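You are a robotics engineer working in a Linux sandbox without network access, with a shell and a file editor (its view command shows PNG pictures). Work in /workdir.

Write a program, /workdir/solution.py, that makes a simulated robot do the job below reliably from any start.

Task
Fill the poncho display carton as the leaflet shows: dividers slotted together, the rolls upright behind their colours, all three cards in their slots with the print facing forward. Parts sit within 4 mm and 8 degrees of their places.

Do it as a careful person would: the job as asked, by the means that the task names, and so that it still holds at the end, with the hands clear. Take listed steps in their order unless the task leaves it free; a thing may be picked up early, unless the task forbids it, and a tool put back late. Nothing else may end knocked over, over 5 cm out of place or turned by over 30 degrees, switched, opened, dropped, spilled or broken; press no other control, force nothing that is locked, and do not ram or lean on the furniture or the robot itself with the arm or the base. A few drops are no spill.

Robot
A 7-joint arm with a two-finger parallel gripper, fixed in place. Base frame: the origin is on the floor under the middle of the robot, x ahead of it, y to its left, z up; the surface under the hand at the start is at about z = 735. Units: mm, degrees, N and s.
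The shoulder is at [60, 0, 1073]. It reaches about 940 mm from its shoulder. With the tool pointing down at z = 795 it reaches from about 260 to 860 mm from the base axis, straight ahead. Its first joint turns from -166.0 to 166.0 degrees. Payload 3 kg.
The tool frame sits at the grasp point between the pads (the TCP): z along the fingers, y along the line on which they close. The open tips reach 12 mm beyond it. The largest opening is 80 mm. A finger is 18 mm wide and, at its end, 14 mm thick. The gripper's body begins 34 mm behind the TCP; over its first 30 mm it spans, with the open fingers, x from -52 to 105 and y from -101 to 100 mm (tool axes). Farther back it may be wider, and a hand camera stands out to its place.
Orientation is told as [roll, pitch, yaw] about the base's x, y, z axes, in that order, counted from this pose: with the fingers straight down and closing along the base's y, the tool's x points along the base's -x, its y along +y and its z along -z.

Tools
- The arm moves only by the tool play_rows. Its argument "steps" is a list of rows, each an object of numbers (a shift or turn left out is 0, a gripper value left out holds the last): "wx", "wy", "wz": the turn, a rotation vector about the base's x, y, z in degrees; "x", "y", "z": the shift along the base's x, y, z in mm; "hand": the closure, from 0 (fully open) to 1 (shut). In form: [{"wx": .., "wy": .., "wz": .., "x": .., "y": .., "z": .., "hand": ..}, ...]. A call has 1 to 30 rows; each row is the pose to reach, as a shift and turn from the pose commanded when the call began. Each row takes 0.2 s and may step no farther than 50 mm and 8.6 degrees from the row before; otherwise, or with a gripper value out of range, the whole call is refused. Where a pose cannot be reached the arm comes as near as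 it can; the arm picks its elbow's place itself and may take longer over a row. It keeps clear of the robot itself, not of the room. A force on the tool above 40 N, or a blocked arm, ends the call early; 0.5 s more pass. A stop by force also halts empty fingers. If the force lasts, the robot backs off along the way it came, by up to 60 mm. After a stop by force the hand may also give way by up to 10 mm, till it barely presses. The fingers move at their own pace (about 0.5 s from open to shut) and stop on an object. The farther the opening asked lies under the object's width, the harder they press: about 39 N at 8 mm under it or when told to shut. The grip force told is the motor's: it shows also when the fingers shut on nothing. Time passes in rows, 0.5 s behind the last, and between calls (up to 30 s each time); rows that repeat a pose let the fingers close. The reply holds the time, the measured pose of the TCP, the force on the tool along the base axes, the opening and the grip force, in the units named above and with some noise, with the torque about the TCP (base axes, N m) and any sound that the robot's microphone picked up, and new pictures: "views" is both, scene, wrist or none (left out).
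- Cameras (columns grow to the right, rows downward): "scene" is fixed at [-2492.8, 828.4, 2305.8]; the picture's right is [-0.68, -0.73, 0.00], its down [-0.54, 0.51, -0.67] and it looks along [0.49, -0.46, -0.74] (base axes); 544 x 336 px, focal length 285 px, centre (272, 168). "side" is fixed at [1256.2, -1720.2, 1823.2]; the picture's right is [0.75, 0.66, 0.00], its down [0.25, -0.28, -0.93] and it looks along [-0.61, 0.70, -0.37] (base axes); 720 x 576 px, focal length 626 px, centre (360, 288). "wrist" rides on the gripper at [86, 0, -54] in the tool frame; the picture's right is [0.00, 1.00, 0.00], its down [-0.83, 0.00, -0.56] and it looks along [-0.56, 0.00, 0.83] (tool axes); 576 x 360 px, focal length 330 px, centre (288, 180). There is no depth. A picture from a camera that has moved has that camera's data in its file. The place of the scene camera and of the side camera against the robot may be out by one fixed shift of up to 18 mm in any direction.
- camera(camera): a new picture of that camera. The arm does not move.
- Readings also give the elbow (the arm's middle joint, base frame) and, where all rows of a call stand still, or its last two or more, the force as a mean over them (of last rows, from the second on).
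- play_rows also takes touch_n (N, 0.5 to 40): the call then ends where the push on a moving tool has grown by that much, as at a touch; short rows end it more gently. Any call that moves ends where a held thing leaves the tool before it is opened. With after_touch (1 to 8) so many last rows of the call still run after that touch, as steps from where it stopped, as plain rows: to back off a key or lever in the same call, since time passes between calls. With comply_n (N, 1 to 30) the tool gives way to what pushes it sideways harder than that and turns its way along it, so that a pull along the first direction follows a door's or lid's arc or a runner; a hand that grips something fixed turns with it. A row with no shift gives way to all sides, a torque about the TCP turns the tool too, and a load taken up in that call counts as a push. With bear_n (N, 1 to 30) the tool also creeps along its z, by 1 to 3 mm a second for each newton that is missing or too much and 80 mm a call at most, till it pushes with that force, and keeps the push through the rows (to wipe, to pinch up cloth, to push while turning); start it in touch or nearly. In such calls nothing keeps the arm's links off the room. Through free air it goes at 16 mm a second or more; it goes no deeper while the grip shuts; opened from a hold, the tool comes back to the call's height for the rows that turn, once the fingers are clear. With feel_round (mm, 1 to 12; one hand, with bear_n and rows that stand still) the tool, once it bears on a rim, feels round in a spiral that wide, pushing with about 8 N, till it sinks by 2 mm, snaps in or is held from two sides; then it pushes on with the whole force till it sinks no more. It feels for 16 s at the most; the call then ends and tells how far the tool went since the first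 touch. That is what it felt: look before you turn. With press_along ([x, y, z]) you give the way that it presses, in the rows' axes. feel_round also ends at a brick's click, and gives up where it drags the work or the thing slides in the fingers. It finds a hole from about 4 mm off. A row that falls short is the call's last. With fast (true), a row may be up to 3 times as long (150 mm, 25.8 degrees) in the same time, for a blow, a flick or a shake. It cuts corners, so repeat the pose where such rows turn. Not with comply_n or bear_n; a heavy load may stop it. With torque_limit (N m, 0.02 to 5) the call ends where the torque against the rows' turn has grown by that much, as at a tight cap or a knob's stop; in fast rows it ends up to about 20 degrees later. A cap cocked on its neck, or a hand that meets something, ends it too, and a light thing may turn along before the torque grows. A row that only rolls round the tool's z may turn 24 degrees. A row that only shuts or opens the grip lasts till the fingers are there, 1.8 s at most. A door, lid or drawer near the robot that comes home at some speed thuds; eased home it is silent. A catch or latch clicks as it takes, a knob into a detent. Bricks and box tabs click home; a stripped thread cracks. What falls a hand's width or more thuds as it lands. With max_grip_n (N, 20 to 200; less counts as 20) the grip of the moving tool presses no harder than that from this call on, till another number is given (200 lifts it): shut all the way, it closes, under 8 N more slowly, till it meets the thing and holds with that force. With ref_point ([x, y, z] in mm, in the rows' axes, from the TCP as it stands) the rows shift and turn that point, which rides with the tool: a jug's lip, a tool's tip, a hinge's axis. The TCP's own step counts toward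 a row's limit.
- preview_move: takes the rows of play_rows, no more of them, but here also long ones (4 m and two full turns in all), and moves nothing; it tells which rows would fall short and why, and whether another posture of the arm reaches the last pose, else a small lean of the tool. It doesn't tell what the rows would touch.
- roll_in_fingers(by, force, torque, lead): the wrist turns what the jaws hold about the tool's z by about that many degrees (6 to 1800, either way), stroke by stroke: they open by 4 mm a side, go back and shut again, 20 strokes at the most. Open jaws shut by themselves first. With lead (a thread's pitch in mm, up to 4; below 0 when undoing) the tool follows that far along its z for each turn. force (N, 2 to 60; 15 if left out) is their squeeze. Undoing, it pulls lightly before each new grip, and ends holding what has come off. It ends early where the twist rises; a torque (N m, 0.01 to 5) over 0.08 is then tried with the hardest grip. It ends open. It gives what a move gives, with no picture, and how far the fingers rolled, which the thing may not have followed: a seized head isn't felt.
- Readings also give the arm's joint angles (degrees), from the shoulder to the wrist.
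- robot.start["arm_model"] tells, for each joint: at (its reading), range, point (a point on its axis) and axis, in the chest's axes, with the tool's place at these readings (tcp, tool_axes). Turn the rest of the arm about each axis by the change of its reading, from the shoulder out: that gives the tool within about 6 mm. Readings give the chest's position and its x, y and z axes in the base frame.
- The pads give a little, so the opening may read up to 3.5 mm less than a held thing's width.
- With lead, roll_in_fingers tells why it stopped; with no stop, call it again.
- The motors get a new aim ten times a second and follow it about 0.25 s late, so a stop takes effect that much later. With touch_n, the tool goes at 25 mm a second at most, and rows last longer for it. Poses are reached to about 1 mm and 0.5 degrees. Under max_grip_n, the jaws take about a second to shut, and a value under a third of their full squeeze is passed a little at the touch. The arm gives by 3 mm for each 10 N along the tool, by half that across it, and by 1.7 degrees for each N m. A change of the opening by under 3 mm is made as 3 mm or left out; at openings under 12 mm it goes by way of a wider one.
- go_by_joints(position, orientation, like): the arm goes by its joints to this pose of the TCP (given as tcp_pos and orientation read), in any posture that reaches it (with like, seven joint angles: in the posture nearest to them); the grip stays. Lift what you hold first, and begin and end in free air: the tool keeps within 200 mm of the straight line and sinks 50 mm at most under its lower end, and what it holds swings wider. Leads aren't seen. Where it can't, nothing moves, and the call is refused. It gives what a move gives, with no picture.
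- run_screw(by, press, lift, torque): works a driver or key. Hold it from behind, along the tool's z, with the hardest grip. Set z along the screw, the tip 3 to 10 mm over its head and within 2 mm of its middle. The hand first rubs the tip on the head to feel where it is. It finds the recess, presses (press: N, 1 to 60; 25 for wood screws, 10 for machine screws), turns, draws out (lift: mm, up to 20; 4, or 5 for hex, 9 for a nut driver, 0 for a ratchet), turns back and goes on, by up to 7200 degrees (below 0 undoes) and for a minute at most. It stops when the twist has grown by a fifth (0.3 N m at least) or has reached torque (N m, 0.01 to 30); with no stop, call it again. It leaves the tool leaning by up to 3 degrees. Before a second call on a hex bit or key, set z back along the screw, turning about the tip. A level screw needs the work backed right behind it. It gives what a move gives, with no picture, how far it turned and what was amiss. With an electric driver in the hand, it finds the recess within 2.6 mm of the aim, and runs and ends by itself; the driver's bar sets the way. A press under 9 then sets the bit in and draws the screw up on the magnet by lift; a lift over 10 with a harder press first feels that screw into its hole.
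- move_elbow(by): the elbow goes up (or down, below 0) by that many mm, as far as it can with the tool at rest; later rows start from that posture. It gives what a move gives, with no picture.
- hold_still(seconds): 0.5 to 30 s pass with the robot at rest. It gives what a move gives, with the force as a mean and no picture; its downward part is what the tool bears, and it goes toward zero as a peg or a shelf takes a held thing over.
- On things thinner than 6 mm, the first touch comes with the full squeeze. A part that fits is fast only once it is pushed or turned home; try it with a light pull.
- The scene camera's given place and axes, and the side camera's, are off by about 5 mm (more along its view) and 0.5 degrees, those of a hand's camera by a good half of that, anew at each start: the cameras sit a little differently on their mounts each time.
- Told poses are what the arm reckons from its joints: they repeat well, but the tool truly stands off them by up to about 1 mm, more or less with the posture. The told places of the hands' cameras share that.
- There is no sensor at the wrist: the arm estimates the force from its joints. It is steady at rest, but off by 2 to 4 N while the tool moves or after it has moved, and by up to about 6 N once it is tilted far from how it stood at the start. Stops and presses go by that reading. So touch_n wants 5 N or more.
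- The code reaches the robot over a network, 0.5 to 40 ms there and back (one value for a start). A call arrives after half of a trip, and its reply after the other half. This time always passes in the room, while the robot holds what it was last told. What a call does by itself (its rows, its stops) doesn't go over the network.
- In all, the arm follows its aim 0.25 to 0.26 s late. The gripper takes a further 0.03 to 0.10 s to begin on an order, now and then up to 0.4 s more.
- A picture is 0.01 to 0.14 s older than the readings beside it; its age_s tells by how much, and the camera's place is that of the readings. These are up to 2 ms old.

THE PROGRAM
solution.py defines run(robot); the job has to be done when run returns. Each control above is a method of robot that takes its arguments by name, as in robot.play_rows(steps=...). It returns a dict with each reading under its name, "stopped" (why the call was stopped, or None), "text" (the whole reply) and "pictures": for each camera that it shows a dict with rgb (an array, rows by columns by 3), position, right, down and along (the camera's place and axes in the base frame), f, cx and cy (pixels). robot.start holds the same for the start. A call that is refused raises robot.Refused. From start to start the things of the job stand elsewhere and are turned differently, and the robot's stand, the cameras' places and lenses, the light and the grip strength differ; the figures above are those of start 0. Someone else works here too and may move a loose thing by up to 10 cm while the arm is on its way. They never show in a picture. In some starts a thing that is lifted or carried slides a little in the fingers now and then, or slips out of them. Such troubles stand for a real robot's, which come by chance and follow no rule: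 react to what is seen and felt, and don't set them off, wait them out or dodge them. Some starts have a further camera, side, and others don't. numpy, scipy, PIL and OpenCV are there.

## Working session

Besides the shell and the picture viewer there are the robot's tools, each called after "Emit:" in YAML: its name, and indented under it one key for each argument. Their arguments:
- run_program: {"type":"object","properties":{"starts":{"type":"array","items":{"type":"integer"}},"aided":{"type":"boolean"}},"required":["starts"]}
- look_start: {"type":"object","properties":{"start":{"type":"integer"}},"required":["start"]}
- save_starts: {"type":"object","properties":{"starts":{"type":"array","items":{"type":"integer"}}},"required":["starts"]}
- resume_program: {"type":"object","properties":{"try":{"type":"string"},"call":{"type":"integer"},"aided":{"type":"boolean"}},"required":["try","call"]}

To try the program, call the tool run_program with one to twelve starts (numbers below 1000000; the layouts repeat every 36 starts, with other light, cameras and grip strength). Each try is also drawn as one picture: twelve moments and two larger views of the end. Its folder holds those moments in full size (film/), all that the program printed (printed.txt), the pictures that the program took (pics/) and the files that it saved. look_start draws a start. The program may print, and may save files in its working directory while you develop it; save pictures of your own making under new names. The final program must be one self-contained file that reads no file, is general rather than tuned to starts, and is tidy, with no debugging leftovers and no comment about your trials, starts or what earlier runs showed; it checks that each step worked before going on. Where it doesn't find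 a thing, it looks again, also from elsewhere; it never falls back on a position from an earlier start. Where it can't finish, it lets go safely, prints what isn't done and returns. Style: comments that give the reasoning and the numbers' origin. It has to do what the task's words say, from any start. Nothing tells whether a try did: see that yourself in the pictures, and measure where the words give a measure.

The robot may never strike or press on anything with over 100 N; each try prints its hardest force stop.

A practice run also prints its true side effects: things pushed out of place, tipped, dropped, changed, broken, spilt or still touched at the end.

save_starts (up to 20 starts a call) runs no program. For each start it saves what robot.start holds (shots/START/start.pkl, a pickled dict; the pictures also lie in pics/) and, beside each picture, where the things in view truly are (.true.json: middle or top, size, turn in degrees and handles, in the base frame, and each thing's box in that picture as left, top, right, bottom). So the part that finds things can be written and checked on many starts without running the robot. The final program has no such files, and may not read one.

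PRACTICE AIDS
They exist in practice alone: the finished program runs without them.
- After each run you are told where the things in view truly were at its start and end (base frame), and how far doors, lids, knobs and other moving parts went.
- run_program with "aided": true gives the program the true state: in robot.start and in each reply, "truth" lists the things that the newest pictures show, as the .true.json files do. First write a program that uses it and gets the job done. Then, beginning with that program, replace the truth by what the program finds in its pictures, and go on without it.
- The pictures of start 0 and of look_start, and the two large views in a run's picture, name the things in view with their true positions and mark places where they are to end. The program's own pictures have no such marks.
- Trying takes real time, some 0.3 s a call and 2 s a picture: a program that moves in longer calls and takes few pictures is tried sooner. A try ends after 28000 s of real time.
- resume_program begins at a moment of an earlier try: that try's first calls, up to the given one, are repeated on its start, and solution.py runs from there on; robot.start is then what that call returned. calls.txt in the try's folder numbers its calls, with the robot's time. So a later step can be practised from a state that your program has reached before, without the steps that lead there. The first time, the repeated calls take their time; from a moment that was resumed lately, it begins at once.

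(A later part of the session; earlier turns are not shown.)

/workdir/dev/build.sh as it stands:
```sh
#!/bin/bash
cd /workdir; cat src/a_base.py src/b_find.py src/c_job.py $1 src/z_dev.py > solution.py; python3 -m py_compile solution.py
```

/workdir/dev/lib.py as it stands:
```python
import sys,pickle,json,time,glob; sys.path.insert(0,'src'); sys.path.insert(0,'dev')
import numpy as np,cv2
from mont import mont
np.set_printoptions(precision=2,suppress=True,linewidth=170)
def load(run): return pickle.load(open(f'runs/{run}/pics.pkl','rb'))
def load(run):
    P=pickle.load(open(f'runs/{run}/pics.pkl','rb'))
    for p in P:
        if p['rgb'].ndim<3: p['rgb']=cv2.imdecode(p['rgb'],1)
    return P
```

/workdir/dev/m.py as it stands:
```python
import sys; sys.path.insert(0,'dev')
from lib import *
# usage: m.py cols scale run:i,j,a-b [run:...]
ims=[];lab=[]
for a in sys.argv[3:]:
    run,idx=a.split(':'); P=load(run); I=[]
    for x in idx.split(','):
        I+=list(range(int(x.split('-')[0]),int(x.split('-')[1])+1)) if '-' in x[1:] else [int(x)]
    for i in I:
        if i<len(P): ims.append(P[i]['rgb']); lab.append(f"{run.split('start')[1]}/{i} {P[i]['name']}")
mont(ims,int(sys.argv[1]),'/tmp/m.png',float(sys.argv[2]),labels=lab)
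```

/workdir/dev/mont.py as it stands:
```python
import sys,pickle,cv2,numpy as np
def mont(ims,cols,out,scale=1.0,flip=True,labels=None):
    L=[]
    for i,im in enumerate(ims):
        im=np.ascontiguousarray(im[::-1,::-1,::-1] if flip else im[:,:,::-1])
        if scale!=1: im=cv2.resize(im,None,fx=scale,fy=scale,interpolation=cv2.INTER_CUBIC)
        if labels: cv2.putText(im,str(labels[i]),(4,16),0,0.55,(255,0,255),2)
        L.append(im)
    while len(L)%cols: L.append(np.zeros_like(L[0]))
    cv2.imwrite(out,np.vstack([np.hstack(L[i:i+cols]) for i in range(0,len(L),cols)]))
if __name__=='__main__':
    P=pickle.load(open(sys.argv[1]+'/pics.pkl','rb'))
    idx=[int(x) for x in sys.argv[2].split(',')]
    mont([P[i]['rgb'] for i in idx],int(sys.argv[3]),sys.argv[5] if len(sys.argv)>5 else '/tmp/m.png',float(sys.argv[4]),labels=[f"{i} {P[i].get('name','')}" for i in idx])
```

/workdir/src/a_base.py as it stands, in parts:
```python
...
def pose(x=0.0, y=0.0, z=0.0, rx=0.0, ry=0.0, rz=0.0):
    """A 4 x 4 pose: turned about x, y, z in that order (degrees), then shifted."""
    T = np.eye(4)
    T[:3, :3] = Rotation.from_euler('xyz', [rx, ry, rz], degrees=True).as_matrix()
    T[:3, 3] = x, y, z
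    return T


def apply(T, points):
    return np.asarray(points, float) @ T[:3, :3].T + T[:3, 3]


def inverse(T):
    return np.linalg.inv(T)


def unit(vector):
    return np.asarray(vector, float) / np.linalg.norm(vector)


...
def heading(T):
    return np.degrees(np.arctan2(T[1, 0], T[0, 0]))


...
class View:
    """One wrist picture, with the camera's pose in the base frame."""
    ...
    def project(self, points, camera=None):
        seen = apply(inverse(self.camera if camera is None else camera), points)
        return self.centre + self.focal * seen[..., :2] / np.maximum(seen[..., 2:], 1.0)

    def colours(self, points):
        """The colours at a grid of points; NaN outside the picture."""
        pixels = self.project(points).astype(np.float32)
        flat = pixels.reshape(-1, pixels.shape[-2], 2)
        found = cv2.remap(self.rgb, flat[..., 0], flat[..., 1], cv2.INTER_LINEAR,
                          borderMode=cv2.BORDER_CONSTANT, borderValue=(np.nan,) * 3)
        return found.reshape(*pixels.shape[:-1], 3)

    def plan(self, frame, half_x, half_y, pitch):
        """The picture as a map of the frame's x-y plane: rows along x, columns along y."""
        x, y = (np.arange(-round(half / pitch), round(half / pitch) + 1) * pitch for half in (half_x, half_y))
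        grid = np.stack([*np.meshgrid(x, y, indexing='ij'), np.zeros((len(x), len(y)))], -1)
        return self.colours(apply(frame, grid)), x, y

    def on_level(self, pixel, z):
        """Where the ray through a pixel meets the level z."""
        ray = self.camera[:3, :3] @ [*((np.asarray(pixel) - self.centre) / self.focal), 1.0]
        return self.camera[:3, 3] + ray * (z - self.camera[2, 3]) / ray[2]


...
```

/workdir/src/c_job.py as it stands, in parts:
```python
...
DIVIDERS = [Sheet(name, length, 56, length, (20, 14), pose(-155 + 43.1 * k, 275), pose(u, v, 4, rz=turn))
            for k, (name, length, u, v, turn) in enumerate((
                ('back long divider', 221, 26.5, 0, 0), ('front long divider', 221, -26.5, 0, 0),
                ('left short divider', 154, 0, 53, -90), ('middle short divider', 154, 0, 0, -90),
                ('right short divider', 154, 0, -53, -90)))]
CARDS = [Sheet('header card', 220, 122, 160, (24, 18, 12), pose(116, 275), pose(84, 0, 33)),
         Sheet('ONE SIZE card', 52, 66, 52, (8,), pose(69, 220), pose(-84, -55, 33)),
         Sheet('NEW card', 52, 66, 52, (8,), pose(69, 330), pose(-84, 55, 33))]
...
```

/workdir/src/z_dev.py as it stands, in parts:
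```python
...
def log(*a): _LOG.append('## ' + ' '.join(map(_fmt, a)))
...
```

```bash
cd /workdir; dev/build.sh; python3 dev/sum.py 015; for s in 100 101 102 103 104 105 106 107 108 109; do echo "== $s"; grep -n "DROP" runs/015_start$s/log.txt | cut -c1-60 | tr '\n' ';'; echo; grep "drop/look_at/look" runs/015_start$s/log.txt | sed 's/.*PIC//' | tr '\n' ' '; echo; done
```

```text
015_start100 168 [21] MAT [0.7075128151843327, -0.7067005139024167, 0.0, 400.055852543005, 0.706700513902417, [107] DROPPING middle short divider [108] DROP [-25.7  274.95 138.42] [126] DROPPING roll [127  heard: thud] [127] DROP [-144.24 -190.57  214.75] rolls 11 filled 0 rolls 11 filled 0 rolls 11 filled 0 [150] DROPPING roll [152] DROP [-105.56 -221.42  242.26] [154  heard: thud, thud] [168] Traceback (most recent call last): <run_path>.Trouble: the arm was stopped in row 4: the force on the tool changed by as much as was asked; the commanded pose now lies on the row's line
015_start101 115 [21] MAT [0.7070734976875992, -0.7071400631189161, 0.0, 398.6870411119969, 0.707140063118916 [57] DROPPING front long divider [59  heard: thud] [59] DROP [-48.7   72.1  253.46] [76] DROPPING roll [78  heard: thud] [78] DROP [-128.09 -167.28  234.72] [97] DROPPING roll [99  heard: thud] [99] DROP [-142.25 -270.99  230.19] [115] Traceback (most recent call last): <run_path>.Trouble: the arm was stopped in row 4: the force on the tool changed by as much as was asked; the commanded pose now lies on the row's line
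015_start102 206 [25] MAT [0.7083728479468684, -0.7058384434781397, 0.0, 434.9213225805828, 0.705838443478139 [136] DROPPING right short divider [138  heard: thud] [138] DROP [-31.44 174.97 251.74] [155] DROPPING roll [156] DROP [-142.9  -272.14  116.89] [176] DROPPING roll [177  heard: thud] [177] DROP [ -60.83 -271.97  226.87] g6/90/18/24 [196] DROPPING header card [197  heard: thud] [197] DROP [ 96.47 251.   270.52]
015_start103 143 rack [0.42 0.08 0.  ] 0.30 [25] MAT [0.7070105821306276, -0.7072029671567501, 0.0, 364.44405236191125, 0.70720296715675 [86] DROPPING left short divider [88] DROP [-75.26 153.99 252.37] [105] DROPPING roll [106  heard: thud] [106] DROP [-143.91 -189.63  198.54] [125] DROPPING roll [127] DROP [ -60.86 -178.31  241.92] [143] Traceback (most recent call last): <run_path>.Trouble: the arm was stopped in row 4: the force on the tool changed by as much as was asked; the commanded pose now lies on the row's line
015_start104 222 [25] MAT [0.999999442644554, -0.00105579855169969, 0.0, 616.0127833798549, 0.001055798551699 ms:51(0.5,0.0) X[120] L-0.2 [150] DROPPING right short divider [152  heard: thud] [152] DROP [-53.44  96.65 254.13] [169] DROPPING roll [170  heard: thud] [170] DROP [-143.16 -271.9   165.78] [190] DROPPING roll [192] DROP [ -60.7  -232.9   235.01] [211] DROPPING header card [212] DROP [116.   275.21 146.96]
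015_start105 145 [21] MAT [0.708335180352125, -0.7058762443059852, 0.0, 435.2987217169411, 0.7058762443059852 ms:70(-0.7,2.6) X[116] [119] TROUBLE middle short divider it slipped out of the fingers [121  heard: thud] sheet(middle_short_divider,6.24,-19.79,0.12) sheet(middle_short_divider,6.87,-3.23,0.08) [128] SHEET GONE [132] TROUBLE middle short divider the middle short divider is not in its stand sheet(middle_short_divider,6.19,-18.71,0.12) sheet(middle_short_divider,6.87,-3.21,0.07) [141] SHEET GONE [145] TROUBLE middle short divider the middle short divider is not in its stand [145] Traceback (most recent call last): <run_path>.Trouble: the middle short divider is not in its stand
015_start106 165 [21] MAT [0.9999965012177352, 0.0026452886965173746, 0.0, 613.8723258883441, -0.002645288696 [107] DROPPING middle short divider [109] DROP [-44.34 185.41 251.42] [126] DROPPING roll [127] DROP [-142.79 -271.6   136.17] [147] DROPPING roll [149] DROP [-114.34 -196.94  239.41] [165] Traceback (most recent call last): <run_path>.Trouble: the arm was stopped in row 4: the force on the tool changed by as much as was asked; the commanded pose now lies on the row's line
015_start107 168 [25] MAT [0.7068777176543294, -0.7073357705388627, 0.0, 329.54229693644197, 0.70733577053886 [111] DROPPING middle short divider [113  heard: thud] [113] DROP [-47.45 169.39 251.91] [130] DROPPING roll [131  heard: thud] [131] DROP [ -61.92 -190.38  189.3 ] [150] DROPPING roll [151] DROP [ -59.95 -190.23  137.07] [168] Traceback (most recent call last): <run_path>.Trouble: the arm was stopped in row 4: the force on the tool changed by as much as was asked; the commanded pose now lies on the row's line
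015_start108 168 [25] MAT [0.7080473539393227, -0.7061649556438804, 0.0, 399.384168051637, 0.7061649556438805 [111] DROPPING middle short divider [112  heard: thud] [112] DROP [-25.7  274.74 239.38] [129] DROPPING roll [131  heard: thud] [131] DROP [-133.03 -174.85  233.23] [150] DROPPING roll [152] DROP [ -60.01 -127.34  243.05] [168] Traceback (most recent call last): <run_path>.Trouble: the arm was stopped in row 4: the force on the tool changed by as much as was asked; the commanded pose now lies on the row's line
015_start109 194 [25] MAT [0.7072891819313855, -0.7069243333786379, 0.0, 399.36022074357703, 0.70692433337863 [136] DROPPING right short divider [138  heard: thud] [138] DROP [-57.18  87.62 254.42] [155] DROPPING roll [156] DROP [ -61.12 -190.05  165.32] [176] DROPPING roll [178  heard: thud] [178] DROP [-119.21 -152.87  237.67] [194] Traceback (most recent call last): <run_path>.Trouble: the arm was stopped in row 4: the force on the tool changed by as much as was asked; the commanded pose now lies on the row's line
== 100
127:## DROPPING middle short divider;129:## DROP [-25.7  274.95 138.42];149:## DROPPING roll;151:## DROP [-144.24 -190.57  214.75];179:## DROPPING roll;182:## DROP [-105.56 -221.42  242.26];
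 28  29  30  31  33  34  35  36  41  42  43  44 
== 101
69:## DROPPING front long divider;72:## DROP [-48.7   72.1  253.46];91:## DROPPING roll;94:## DROP [-128.09 -167.28  234.72];116:## DROPPING roll;119:## DROP [-142.25 -270.99  230.19];
 18  19  20  21  23  24  25  26  29  30  31  32 
== 102
162:## DROPPING right short divider;165:## DROP [-31.44 174.97 251.74];184:## DROPPING roll;186:## DROP [-142.9  -272.14  116.89];209:## DROPPING roll;211:## DROP [ -60.83 -271.97  226.87];233:## DROPPING header card;235:## DROP [ 96.47 251.   270.52];
 35  36  37  38  40  41  42  43  46  47  48  49  52  53  54  55 
== 103
104:## DROPPING left short divider;107:## DROP [-75.26 153.99 252.37];126:## DROPPING roll;128:## DROP [-143.91 -189.63  198.54];150:## DROPPING roll;153:## DROP [ -60.86 -178.31  241.92];
 25  26  27  28  30  31  32  33  36  37  38  39 
== 104
180:## DROPPING right short divider;183:## DROP [-53.44  96.65 254.13];202:## DROPPING roll;204:## DROP [-143.16 -271.9   165.78];227:## DROPPING roll;230:## DROP [ -60.7  -232.9   235.01];252:## DROPPING header card;254:## DROP [116.   275.21 146.96];
 38  39  40  41  43  44  45  46  49  50  51  52  55  56  57  58 
== 105


== 106
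127:## DROPPING middle short divider;130:## DROP [-44.34 185.41 251.42];149:## DROPPING roll;151:## DROP [-142.79 -271.6   136.17];174:## DROPPING roll;177:## DROP [-114.34 -196.94  239.41];
 28  29  30  31  33  34  35  36  39  40  41  42 
== 107
133:## DROPPING middle short divider;136:## DROP [-47.45 169.39 251.91];155:## DROPPING roll;157:## DROP [ -61.92 -190.38  189.3 ];179:## DROPPING roll;181:## DROP [ -59.95 -190.23  137.07];
 30  31  32  33  35  36  37  38  41  42  43  44 
== 108
133:## DROPPING middle short divider;135:## DROP [-25.7  274.74 239.38];154:## DROPPING roll;157:## DROP [-133.03 -174.85  233.23];179:## DROPPING roll;182:## DROP [ -60.01 -127.34  243.05];
 30  31  32  33  35  36  37  38  41  42  43  44 
== 109
162:## DROPPING right short divider;165:## DROP [-57.18  87.62 254.42];184:## DROPPING roll;186:## DROP [ -61.12 -190.05  165.32];209:## DROPPING roll;212:## DROP [-119.21 -152.87  237.67];
 35  36  37  38  40  41  42  43  46  47  48  49 
```

```bash
cd /workdir; python3 dev/m.py 3 1 015_start100:30 015_start101:20 015_start102:37 015_start103:27 015_start104:40 015_start106:30 015_start107:32 015_start108:32 015_start109:37
```

```text
(no output)
```

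View /tmp/m.png

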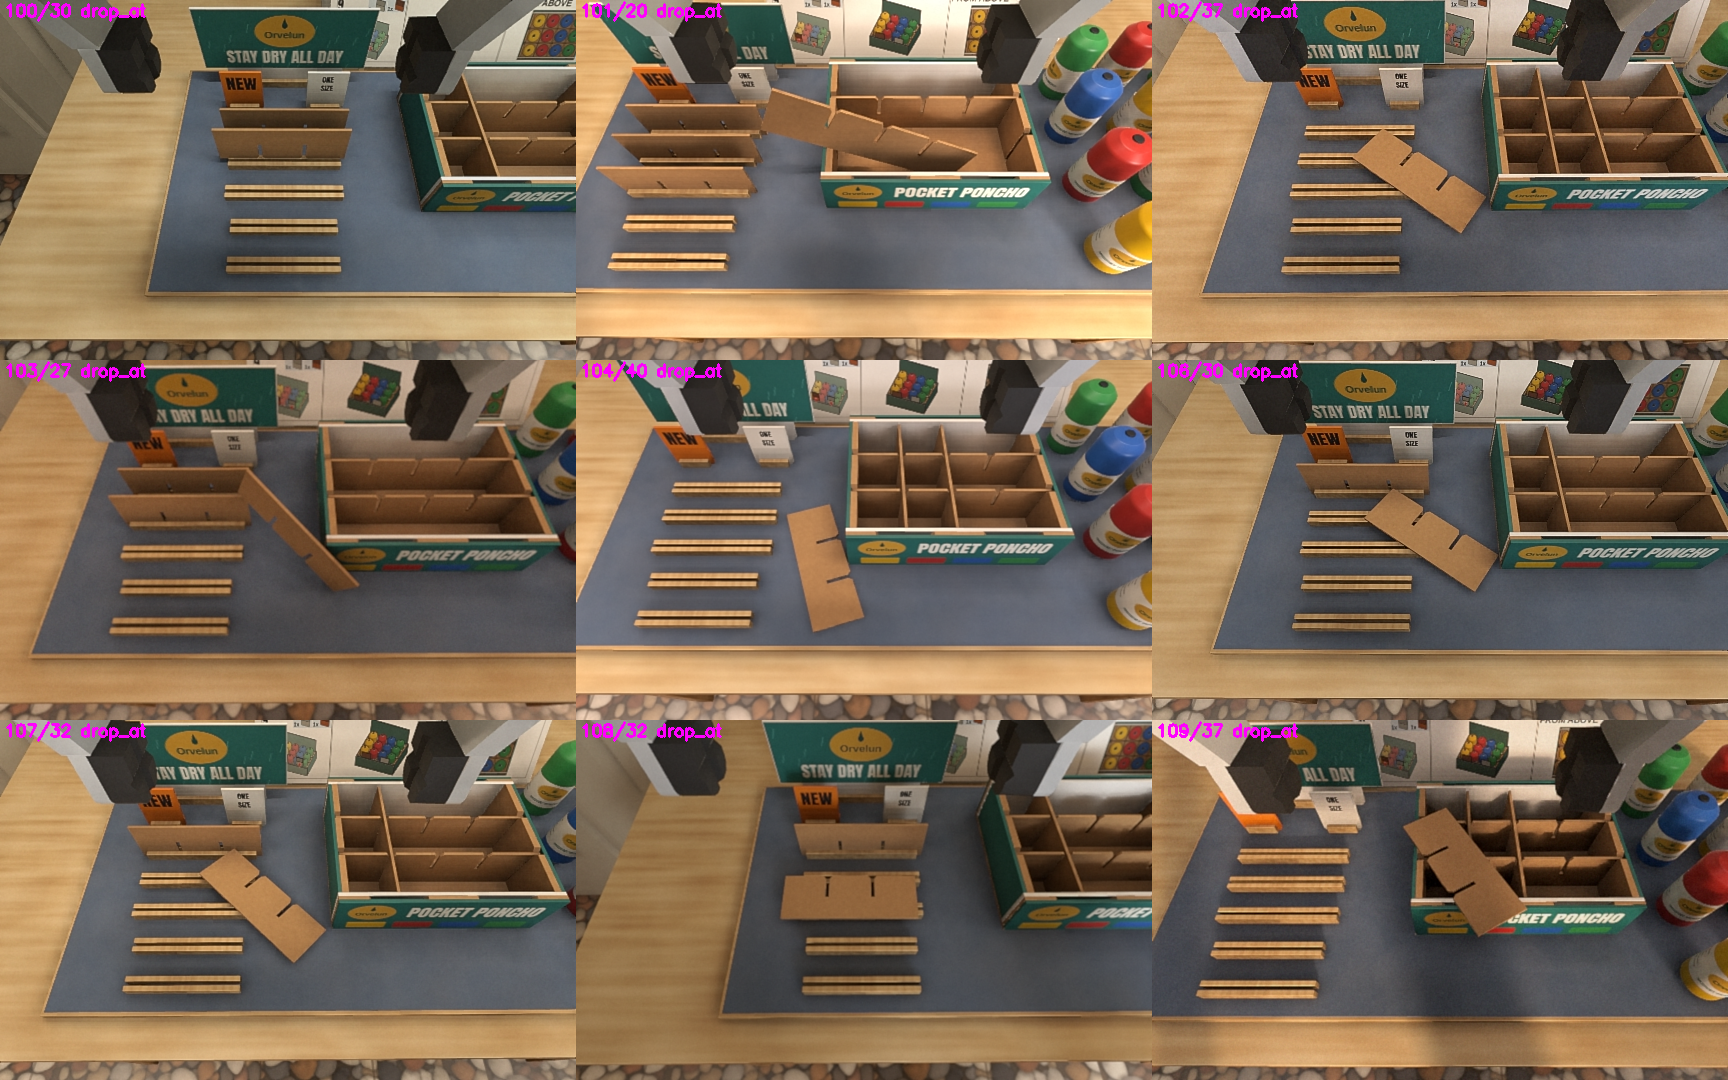

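```bash
cd /workdir; grep -n -E "^(10[3-9]|11[0-9]|12[0-2]) |^## (seated|MISSED|levelled|TROUBLE)" runs/015_start105/log.txt | tail -26 | cut -c1-230 | sed 's/fit\/fit_sheet\///'; python3 dev/m.py 4 0.75 015_start100:35,43 015_start101:25,31 015_start102:42,48 015_start103:32,38 015_start104:45,51 015_start106:35,41 015_start107:37,43 015_start108:37,43 015_start109:42,48 015_start102:54 015_start104:57
```

```text
108:## seated left_short_divider 0.00 -6 True 0.20 [-0.44 -0.61  0.2 ]
122:103 t=174.4 take_sheet {'touch_n': 8} p=[-27.07 277.14  36.11] F=[-0.2, 0.5, -0.8] w=22.3 g=0.1 q3=-0.6
123:104 t=175.4 take_sheet/grasp/set_jaws {'max_grip_n': 40} p=[-27.29 277.21  36.11] F=[-1.0, -0.1, -1.0] w=2.9 g=27.3 q3=-0.5
124:105 t=176.3 take_sheet/look  p=[-27.29 277.21  36.11] F=[-1.3, -0.1, -1.0] w=2.9 g=27.1 q3=-0.5 PIC 27
125:106 t=177.4 take_sheet  p=[-26.86 276.64  52.21] F=[-0.1, 1.4, -2.2] w=2.9 g=27.7 q3=-0.4
126:107 t=178.4 take_sheet  p=[-27.21 276.29  75.71] F=[0.2, 0.4, -1.8] w=2.0 g=26.8 q3=-0.2
127:108 t=179.9 insert_sheet/check_carton/look_at/go  p=[-27.   277.06 248.91] F=[1.1, 0.7, -3.3] w=2.0 g=27.4 q3=-0.5
128:109 t=182.2 insert_sheet/check_carton/look_at/go/swing  p=[-82.61   0.08 257.31] F=[-1.6, 3.0, -1.2] w=2.0 g=27.2 q3=-16.1
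129:110 t=183.2 insert_sheet/check_carton/look_at/look  p=[-82.54   0.15 257.31] F=[-1.9, 2.8, -0.7] w=2.0 g=26.8 q3=-16.1 PIC 28
131:111 t=184.5 insert_sheet/enter_slot/go/swing  p=[ -5.54  -0.73 248.71] F=[-0.9, -0.3, -1.4] w=2.0 g=27.0 q3=5.9
132:112 t=185.6 insert_sheet/enter_slot/go  p=[ -5.04  -0.37 165.51] F=[0.1, 1.2, -2.1] w=2.0 g=27.1 q3=5.6
133:113 t=186.4 insert_sheet/enter_slot  p=[ -3.2    0.32 141.31] F=[-1.4, 1.2, -1.3] w=2.0 g=27.5 q3=5.4
134:114 t=187.3 insert_sheet/enter_slot/look  p=[ -3.48   0.04 141.11] F=[-1.2, 1.0, -1.9] w=2.0 g=26.6 q3=5.4 PIC 29
135:115 t=190.4 insert_sheet/enter_slot {'touch_n': 8} p=[ -0.37   0.74 109.91] F=[-2.2, 1.9, -1.2] w=2.0 g=26.8 q3=5.0 STOP: stopped in row 13 touch
136:## seated middle_short_divider 0.00 -6 False 69.80 [-0.65  2.59 69.92]
137:116 t=191.4 insert_sheet/enter_slot/look  p=[ -0.3   -0.18 110.11] F=[-2.3, 2.0, -1.0] w=2.0 g=26.7 q3=5.0 PIC 30
138:## MISSED
139:117 t=192.5 insert_sheet/enter_slot  p=[ -0.23   0.17 129.31] F=[-0.1, 0.9, -3.2] w=2.0 g=27.6 q3=5.6
140:118 t=193.7 insert_sheet/level_on_mat/go  p=[ -1.01   0.24 249.41] F=[-0.3, 0.7, -3.2] w=2.0 g=26.6 q3=7.3
141:119 t=196.7 insert_sheet/level_on_mat/go/swing  p=[-145.61  -47.48  248.61] F=[0.9, 1.0, -1.3] w=1.7 g=26.9 q3=7.0
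142:## TROUBLE middle short divider it slipped out of the fingers
143:120 t=197.6 fit/look  p=[-145.54  -47.55  248.41] F=[0.9, 1.1, -1.4] w=1.7 g=26.9 q3=7.0 PIC 31
144:121 t=198.6 fit/let_go/set_jaws {'max_grip_n': 200} p=[-145.54  -47.55  248.41] F=[0.9, 1.1, -1.4] w=21.8 g=0.1 q3=7.0 | heard: thud
145:122 t=199.9 fit/let_go  p=[-146.53  -47.54  289.11] F=[0.5, 0.8, -3.0] w=21.8 g=0.0 q3=1.9
159:## TROUBLE middle short divider the middle short divider is not in its stand
176:## TROUBLE middle short divider the middle short divider is not in its stand
```

View /tmp/m.png

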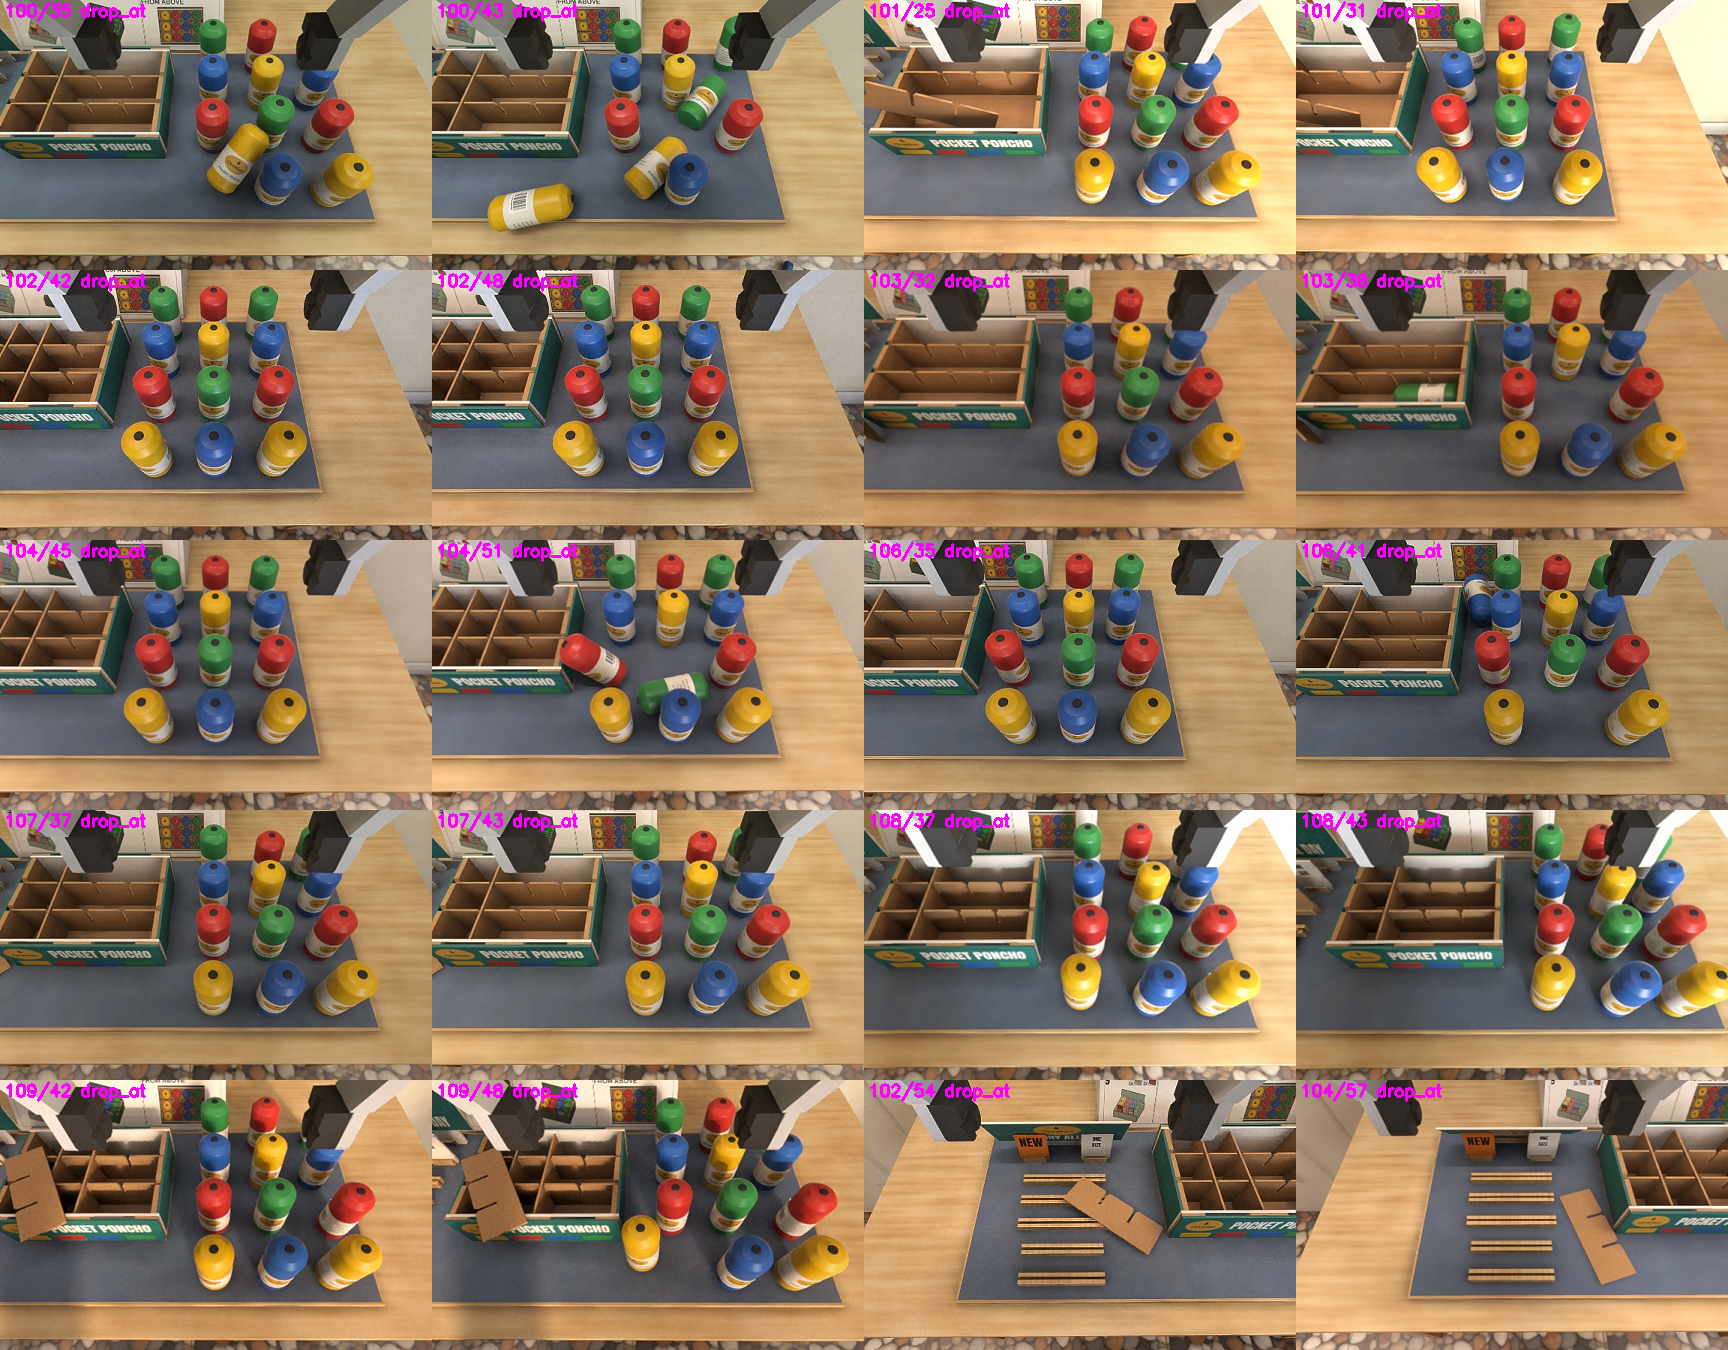

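```bash
cd /workdir; python3 - <<'E'
import sys; sys.path.insert(0,'dev')
from lib import *
P=load('014_start36')
print([(i,p['name']) for i,p in enumerate(P)])
E
python3 dev/m.py 3 1 015_start104:38,39,41 015_start104:7,8,56 015_start102:52,53,55
```

```text
[(0, 'find_carton'), (1, 'calibrate_at'), (2, 'calibrate_at'), (3, 'calibrate_at'), (4, 'calibrate_at'), (5, 'calibrate_at'), (6, 'calibrate_at'), (7, 'calibrate_at'), (8, 'calibrate_at'), (9, 'find_mat_at'), (10, 'survey_rolls_at'), (11, 'see_sheet_at'), (12, 'take_sheet'), (13, 'check_carton_at'), (14, 'enter_slot'), (15, 'enter_slot'), (16, 'see_sheet_at'), (17, 'take_sheet'), (18, 'check_carton_at'), (19, 'enter_slot'), (20, 'enter_slot'), (21, 'see_sheet_at'), (22, 'take_sheet'), (23, 'check_carton_at'), (24, 'enter_slot'), (25, 'enter_slot'), (26, 'see_sheet_at'), (27, 'take_sheet'), (28, 'check_carton_at'), (29, 'enter_slot'), (30, 'enter_slot'), (31, 'see_sheet_at'), (32, 'take_sheet'), (33, 'check_carton_at'), (34, 'enter_slot'), (35, 'enter_slot'), (36, 'take_roll'), (37, 'check_carton_at'), (38, 'fit_roll'), (39, 'take_roll'), (40, 'check_carton_at'), (41, 'fit_roll'), (42, 'take_roll'), (43, 'check_carton_at'), (44, 'fit_roll'), (45, 'take_roll'), (46, 'check_carton_at'), (47, 'fit_roll'), (48, 'take_roll'), (49, 'check_carton_at'), (50, 'fit_roll'), (51, 'take_roll'), (52, 'check_carton_at'), (53, 'fit_roll'), (54, 'take_roll'), (55, 'check_carton_at'), (56, 'fit_roll'), (57, 'take_roll'), (58, 'check_carton_at'), (59, 'fit_roll'), (60, 'take_roll'), (61, 'check_carton_at'), (62, 'fit_roll'), (63, 'take_roll'), (64, 'check_carton_at'), (65, 'fit_roll'), (66, 'take_roll'), (67, 'check_carton_at'), (68, 'fit_roll'), (69, 'take_roll'), (70, 'check_carton_at'), (71, 'fit_roll'), (72, 'see_sheet_at'), (73,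 'take_sheet'), (74, 'check_carton_at'), (75, 'enter_slot'), (76, 'enter_slot'), (77, 'see_sheet_at'), (78, 'take_sheet'), (79, 'check_carton_at'), (80, 'enter_slot'), (81, 'enter_slot'), (82, 'see_sheet_at'), (83, 'take_sheet'), (84, 'check_carton_at'), (85, 'enter_slot'), (86, 'enter_slot'), (87, 'check_carton_at'), (88, 'enter_slot'), (89, 'enter_slot'), (90, 'filled_cells_at'), (91, 'see_sheet_at'), (92, 'see_sheet_at'), (93, 'see_sheet_at'), (94, 'see_sheet_at'), (95, 'look_at')]
```

View /tmp/m.png

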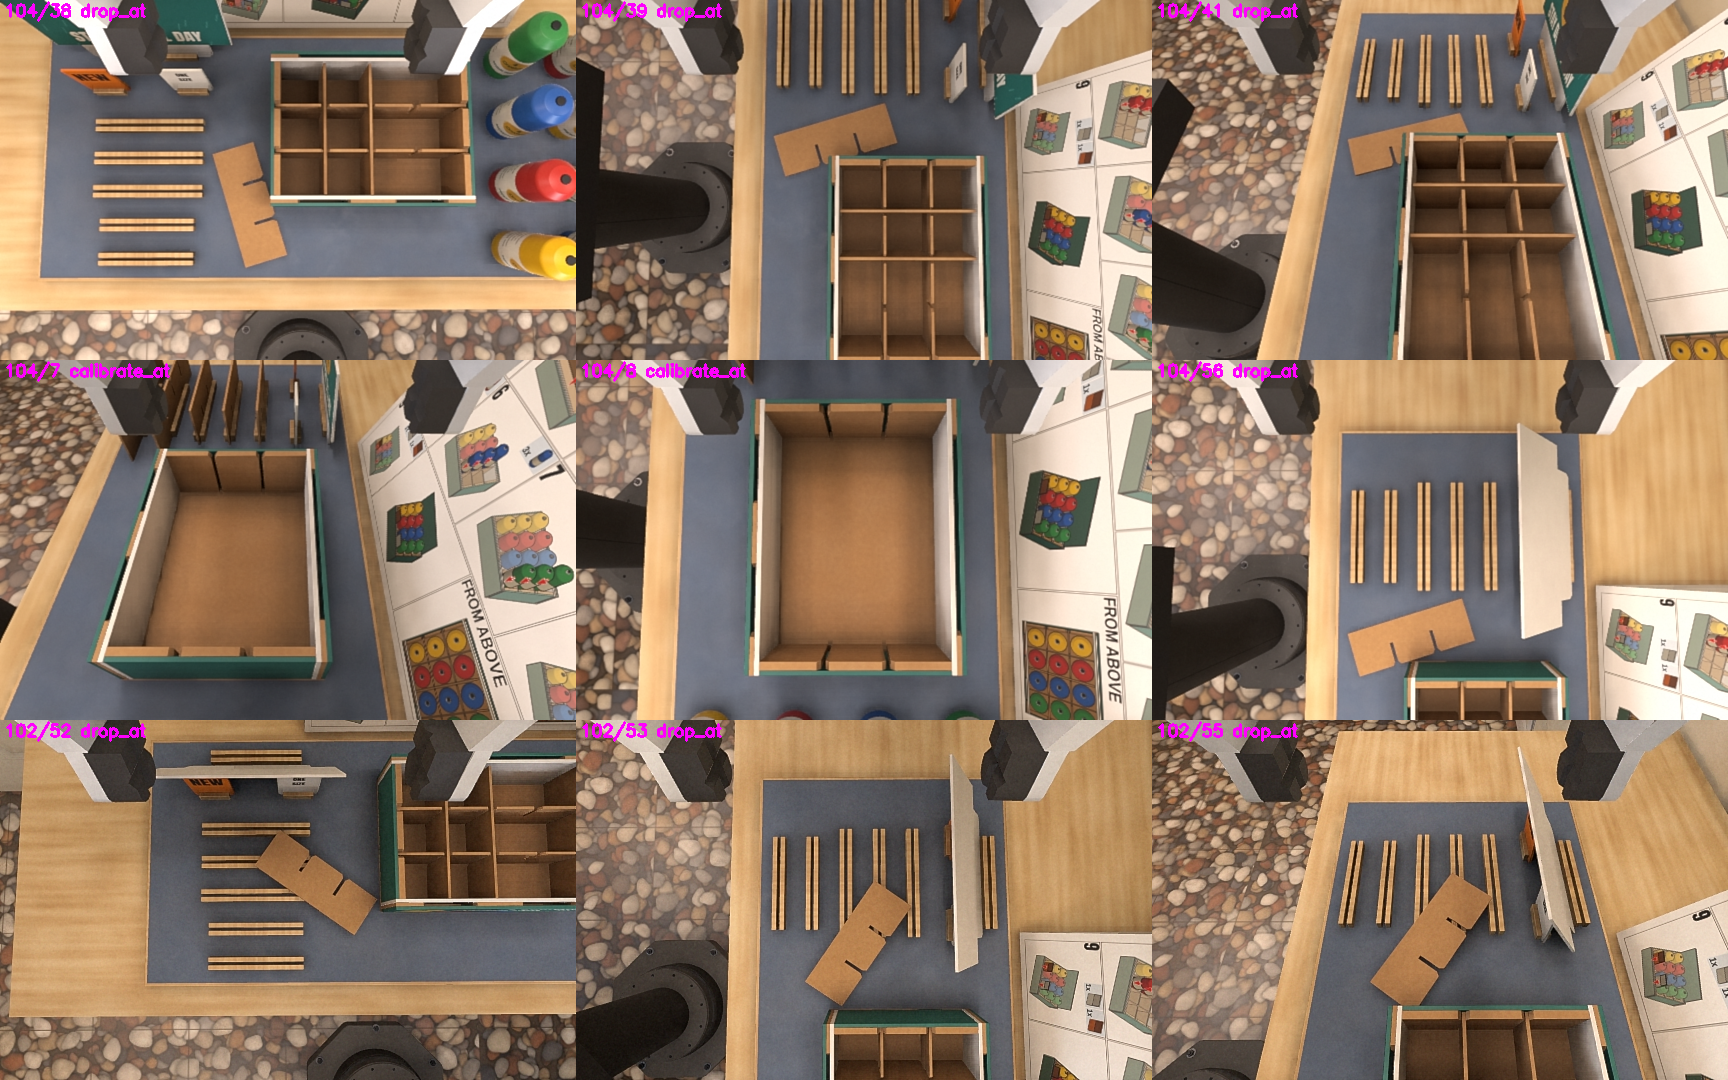

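```bash
cd /workdir; cat >> dev/lib.py <<'E'
def mat_of(run):
    import re
    for l in open(f'runs/{run}/log.txt'):
        if l.startswith('## MAT'): return np.array(eval(l[7:])).reshape(4,4)
E
python3 - <<'E'
import sys; sys.path.insert(0,'dev')
from lib import *
from a_base import *
ims=[]
for run,i,z in (('015_start104',55,12),('015_start104',38,12),('015_start104',38,0),('015_start109',35,0)):
    P=load(run); M=mat_of(run); p=P[i]; v=View(p,p['tool'],p['mount'])
    c,x,y=v.plan(M@pose(-45,260,z),180,170,0.4)
    im=np.nan_to_num(c).astype(np.uint8)[::-1,::-1].copy()
    for u in range(-220,140,20):
        r=int((135-u)/0.4); cv2.line(im,(0,r),(25,r),(255,0,0),1); cv2.putText(im,str(u),(26,r+4),0,0.35,(255,0,0))
    for vv in range(100,430,20):
        cc=int((430-vv)/0.4); cv2.line(im,(cc,0),(cc,20),(255,0,0),1); cv2.putText(im,str(vv),(cc-10,30),0,0.35,(255,0,0))
    ims.append(im)
cv2.imwrite('/tmp/m.png',np.hstack(ims[:2])[...,::-1])
# profiles
for run,i in (('015_start104',55),('015_start109',35),('015_start102',35),('015_start108',30),('015_start100',28),('015_start107',30)):
    P=load(run); M=mat_of(run); p=P[i]; v=View(p,p['tool'],p['mount'])
    out=[]
    for z,lo,hi,vv in ((0,-190,-168,160),(0,-190,-168,380),(-11,-240,-195,160),(12,-170,-158,275),(12,-152,-140,275)):
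        u=np.arange(lo,hi,0.2); pts=np.stack([u,np.full_like(u,vv),np.full_like(u,z)],-1)[None]+np.arange(-10,11)[:,None,None]*np.array([0,1,0])
        lev=np.nan_to_num(v.colours(apply(M,pts))).mean(0)[:,0]; g=np.abs(np.gradient(lev)); out.append(round(u[g.argmax()],1))
    print(run,out, apply(inverse(M),v.camera[:3,3]))
E
```

```text
015_start104 [np.float64(-180.6), np.float64(-181.2), np.float64(-225.6), np.float64(-162.8), np.float64(-146.8)] [-86.42 273.97 433.24]
015_start109 [np.float64(-180.4), np.float64(-180.4), np.float64(-225.2), np.float64(-163.0), np.float64(-146.8)] [-77.75  83.05 426.26]
015_start102 [np.float64(-180.8), np.float64(-180.8), np.float64(-224.8), np.float64(-162.8), np.float64(-148.0)] [-82.55 173.02 428.72]
015_start108 [np.float64(-180.0), np.float64(-181.4), np.float64(-225.4), np.float64(-164.2), np.float64(-147.2)] [-81.68 273.58 423.61]
015_start100 [np.float64(-181.8), np.float64(-182.0), np.float64(-225.6), np.float64(-158.2), np.float64(-148.0)] [-80.55 271.66 435.64]
015_start107 [np.float64(-181.4), np.float64(-180.4), np.float64(-225.0), np.float64(-162.4), np.float64(-146.2)] [-81.76 166.42 430.04]
```

View /tmp/m.png

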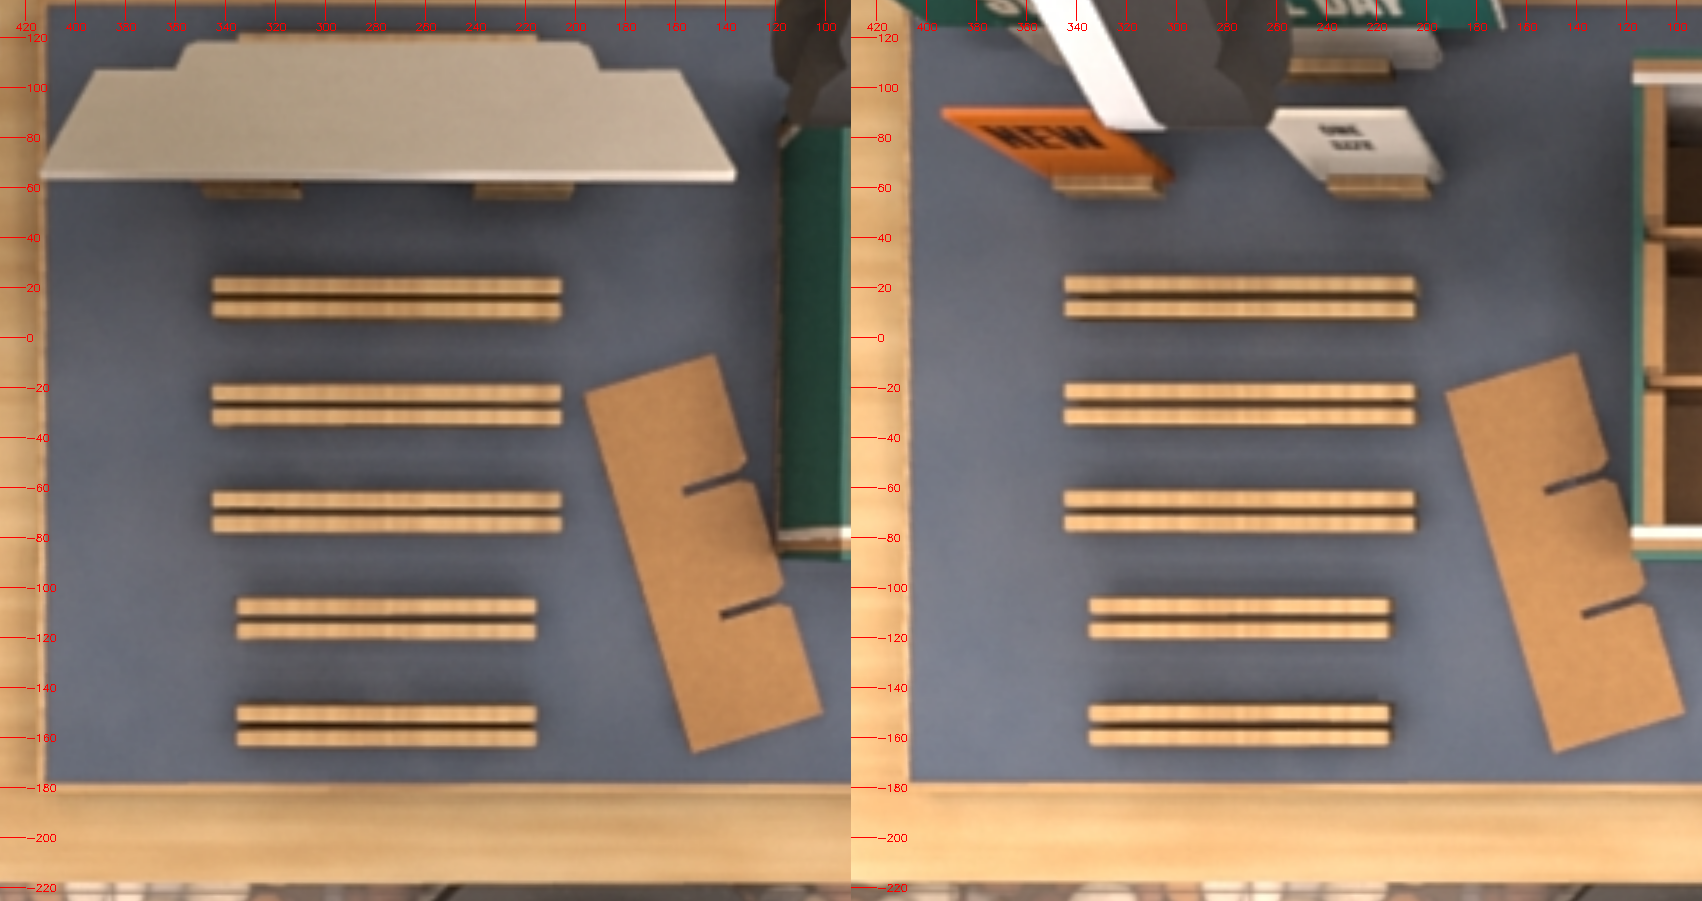

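```bash
cd /workdir; cat > src/b2_fallen.py <<'E'


# ---------------------------------------------------------------- things that have fallen

def axes_of(guesses):
    """The length and width directions of guesses (x, y, z, roll, slope, yaw)."""
    turns = Rotation.from_euler('xyz', guesses[:, 3:], degrees=True).as_matrix()
    return turns[:, :, 0], turns[:, :, 1]


def outline_of(corners, pitch):
    """Points along a polygon that runs anticlockwise, and the outward direction at each."""
    points, normals = [], []
    for start, end in zip(corners, np.roll(corners, -1, 0)):
        count = max(2, round(np.linalg.norm(end - start) / pitch))
        points += [start + (end - start) * (k + 0.5) / count for k in range(count)]
        normals += [unit(end - start)[::-1] * (1, -1)] * count
    return np.array(points), np.array(normals)


def look_up(view, image, guesses, points, facing=False):
    """The image's values at points of each guess's plane; with `facing` that plane faces the camera."""
    along, across = axes_of(guesses)
    if facing:
        across = np.cross(along, guesses[:, :3] - view.camera[:3, 3])
        across /= np.linalg.norm(across, axis=1, keepdims=True)
    planes = np.stack([along, across, guesses[:, :3] - view.camera[:3, 3]], 1) @ view.camera[:3, :3]
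    seen = np.c_[points, np.ones(len(points))].astype(np.float32) @ planes.astype(np.float32)
    pixels = seen[..., :2] * (view.focal / seen[..., 2:]) + view.centre.astype(np.float32)
    return cv2.remap(image, pixels.astype(np.float32), None, cv2.INTER_LINEAR,
                     borderMode=cv2.BORDER_CONSTANT, borderValue=(np.nan,) * 3)


def climb(score, guesses, rng, gaps=(9, 7, 5, 4, 3, 2.2, 1.6, 1.2)):
    """Breed the best guesses, judged ever more finely; gives the winners, best first, and their scores."""
    def rate(guesses, gap):
        return np.concatenate([score(guesses[first:first + 5000], gap) for first in range(0, len(guesses), 5000)])

    for stage, gap in enumerate(gaps):
        guesses = guesses[np.argsort(-rate(guesses, gap))[:max(12, int(1000 * 0.5 ** stage))]]
        for _ in range(4 + 2 * stage):
            steps = rng.normal(size=(len(guesses), 16, 6)) * gap * np.array([0.6, 0.6, 0.6, 1.5, 0.5, 0.5])
            steps *= rng.uniform(0.1, 1.0, (len(guesses), 16, 1))
            steps[:, 0] = 0
            trials = guesses[:, None] + steps
            scores = rate(trials.reshape(-1, 6), gap).reshape(-1, 16)
            guesses = trials[np.arange(len(trials)), scores.argmax(1)]
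    order = np.argsort(-scores.max(1))
    return guesses[order], scores.max(1)[order]


def sheet_corners(sheet):
    right = [(sheet.tab / 2, 0), (sheet.tab / 2, 30), (sheet.length / 2, 30)] if sheet.tab < sheet.length else [(sheet.length / 2, 0)]
    right = np.array(right + [(sheet.length / 2, sheet.height)]) - (0, sheet.height / 2)
    return np.vstack([right, right[::-1] * (-1, 1)])


def sheet_score(views, sheet, others):
    images = [np.log(view.rgb + 10) for view in views]

    def score(guesses, gap):
        points, normals = outline_of(sheet_corners(sheet), (sheet.length + sheet.height) / (8 if gap > 6 else 20))
        total = 0.0
        for view, image in zip(views, images):
            inner, outer = np.split(look_up(view, image, guesses, np.vstack([points - gap * normals, points + gap * normals])), 2, 1)
            seen = np.isfinite(inner[..., :1] + outer[..., :1])
            inner, outer = np.where(seen, inner, 0), np.where(seen, outer, 0)
            base = inner.sum(1, keepdims=True) / (seen.sum(1, keepdims=True) + 1e-3)
            step = np.abs(inner - outer).mean(-1).clip(0, 0.2)
            odd = np.abs(inner - base).mean(-1).clip(0, 0.3)
            total = total + ((step - odd) * seen[..., 0]).mean(1) / 0.2
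        taken = (np.linalg.norm(guesses[:, None, :3] - others, axis=2) < 15).any(1)
        return total / len(views) - taken
    return score


def scatter(rng, middle, half, sheet_size, levels, count):
    flat = rng.random(count) < 0.5
    roll = np.where(flat, rng.normal(0, 8, count), rng.uniform(-90, 90, count))
    slope = rng.normal(0, np.where(flat, 5, 12))
    rise = np.abs(np.sin(np.radians([slope, roll]))).T @ sheet_size / 2
    return np.c_[middle[:2] + rng.uniform(-half, half, (count, 2)), middle[2] + rng.choice(levels, count) + rise,
                 roll, slope, rng.uniform(0, 360, count)]
E
cat > dev/fall.py <<'E'
import sys,time; sys.path.insert(0,'dev')
from lib import *
src=open('src/a_base.py').read()+open('src/b_find.py').read()+open('src/b2_fallen.py').read()+open('src/c_job.py').read()
exec(src)
def log(*a): pass
cases=[(100,28,3),(101,18,1),(102,35,4),(103,25,2),(104,38,4),(106,28,3),(107,30,3),(108,30,3),(109,35,4),(102,52,5),(104,55,5)]
ims=[];lab=[]
for s,i,k in cases:
    run=f'015_start{s}'; P=load(run); M=mat_of(run); sheet=(DIVIDERS+CARDS)[k]
    V=[View(p,p['tool'],p['mount']) for p in P[i:i+3]]
    C=P[i]['bench']
    others=np.array([apply(C@o.seat if j<k and k<5 else M@o.stand,(0,0,o.height/2)) for j,o in enumerate(DIVIDERS+CARDS) if j!=k])
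    rng=np.random.default_rng(0); t=time.time()
    mid=V[0].on_level(V[0].centre,M[2,3])
    g=scatter(rng,mid,200,np.array([sheet.length,sheet.height]),(2,2,12,62),200000)
    G,S=climb(sheet_score(V,sheet,others),g,rng)
    far=np.linalg.norm(G[:,:3]-G[0,:3],axis=1)>15
    print(s,k,apply(inverse(M),G[0,:3]),G[0,3:]-[0,0,heading(M)],S[0].round(2),(~far).sum(),'second',S[far][:1],round(time.time()-t,1),flush=True)
    for v in V[:2]:
        im=v.rgb.astype(np.uint8).copy(); a,b=axes_of(G[:1]); c=sheet_corners(sheet)
        px=v.project(G[0,:3]+c[:,:1]*a+c[:,1:]*b)
        cv2.polylines(im,[(px*8).astype(np.int32)],True,(0,255,255),1,cv2.LINE_AA,3); ims.append(im); lab.append(str(s))
mont(ims,4,'/tmp/m.png',0.75,labels=lab)
E
python3 dev/fall.py
```

```text
100 3 [-152.56  119.38   -2.53] [ 1.46 -0.95 89.74] 0.25 4 second [0.24] 6.5
101 1 [-152.56  105.42   -3.53] [-2.95 -0.22 89.74] 0.14 9 second [0.14] 4.9
102 4 [-54.55 197.79  12.49] [ -4.94   6.13 235.01] 0.62 12 second [] 4.0
103 2 [-153.21  -19.12    4.09] [ 11.5    0.02 270.21] 0.29 4 second [0.28] 3.9
104 4 [-86.   146.03   1.73] [  0.85  -0.27 196.91] 0.53 12 second [] 4.6
106 3 [-56.41 195.18  13.46] [ -5.54   5.95 236.36] 0.53 8 second [0.35] 5.2
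107 3 [-60.31 196.07  13.15] [ 4.95 -5.42 46.51] 0.63 12 second [] 5.2
108 3 [-54.97 287.9   13.53] [  1.07   0.8  269.76] 0.74 12 second [] 5.3
109 4 [-39.68  64.4   63.81] [ -1.42   0.32 210.93] 0.68 12 second [] 5.2
102 5 [-78.24 461.04  43.96] [-39.27   2.58 178.76] 0.21 3 second [0.18] 5.9
104 5 [-33.01 460.18  45.82] [-39.8   -7.48 182.83] 0.08 1 second [0.08] 6.1
```

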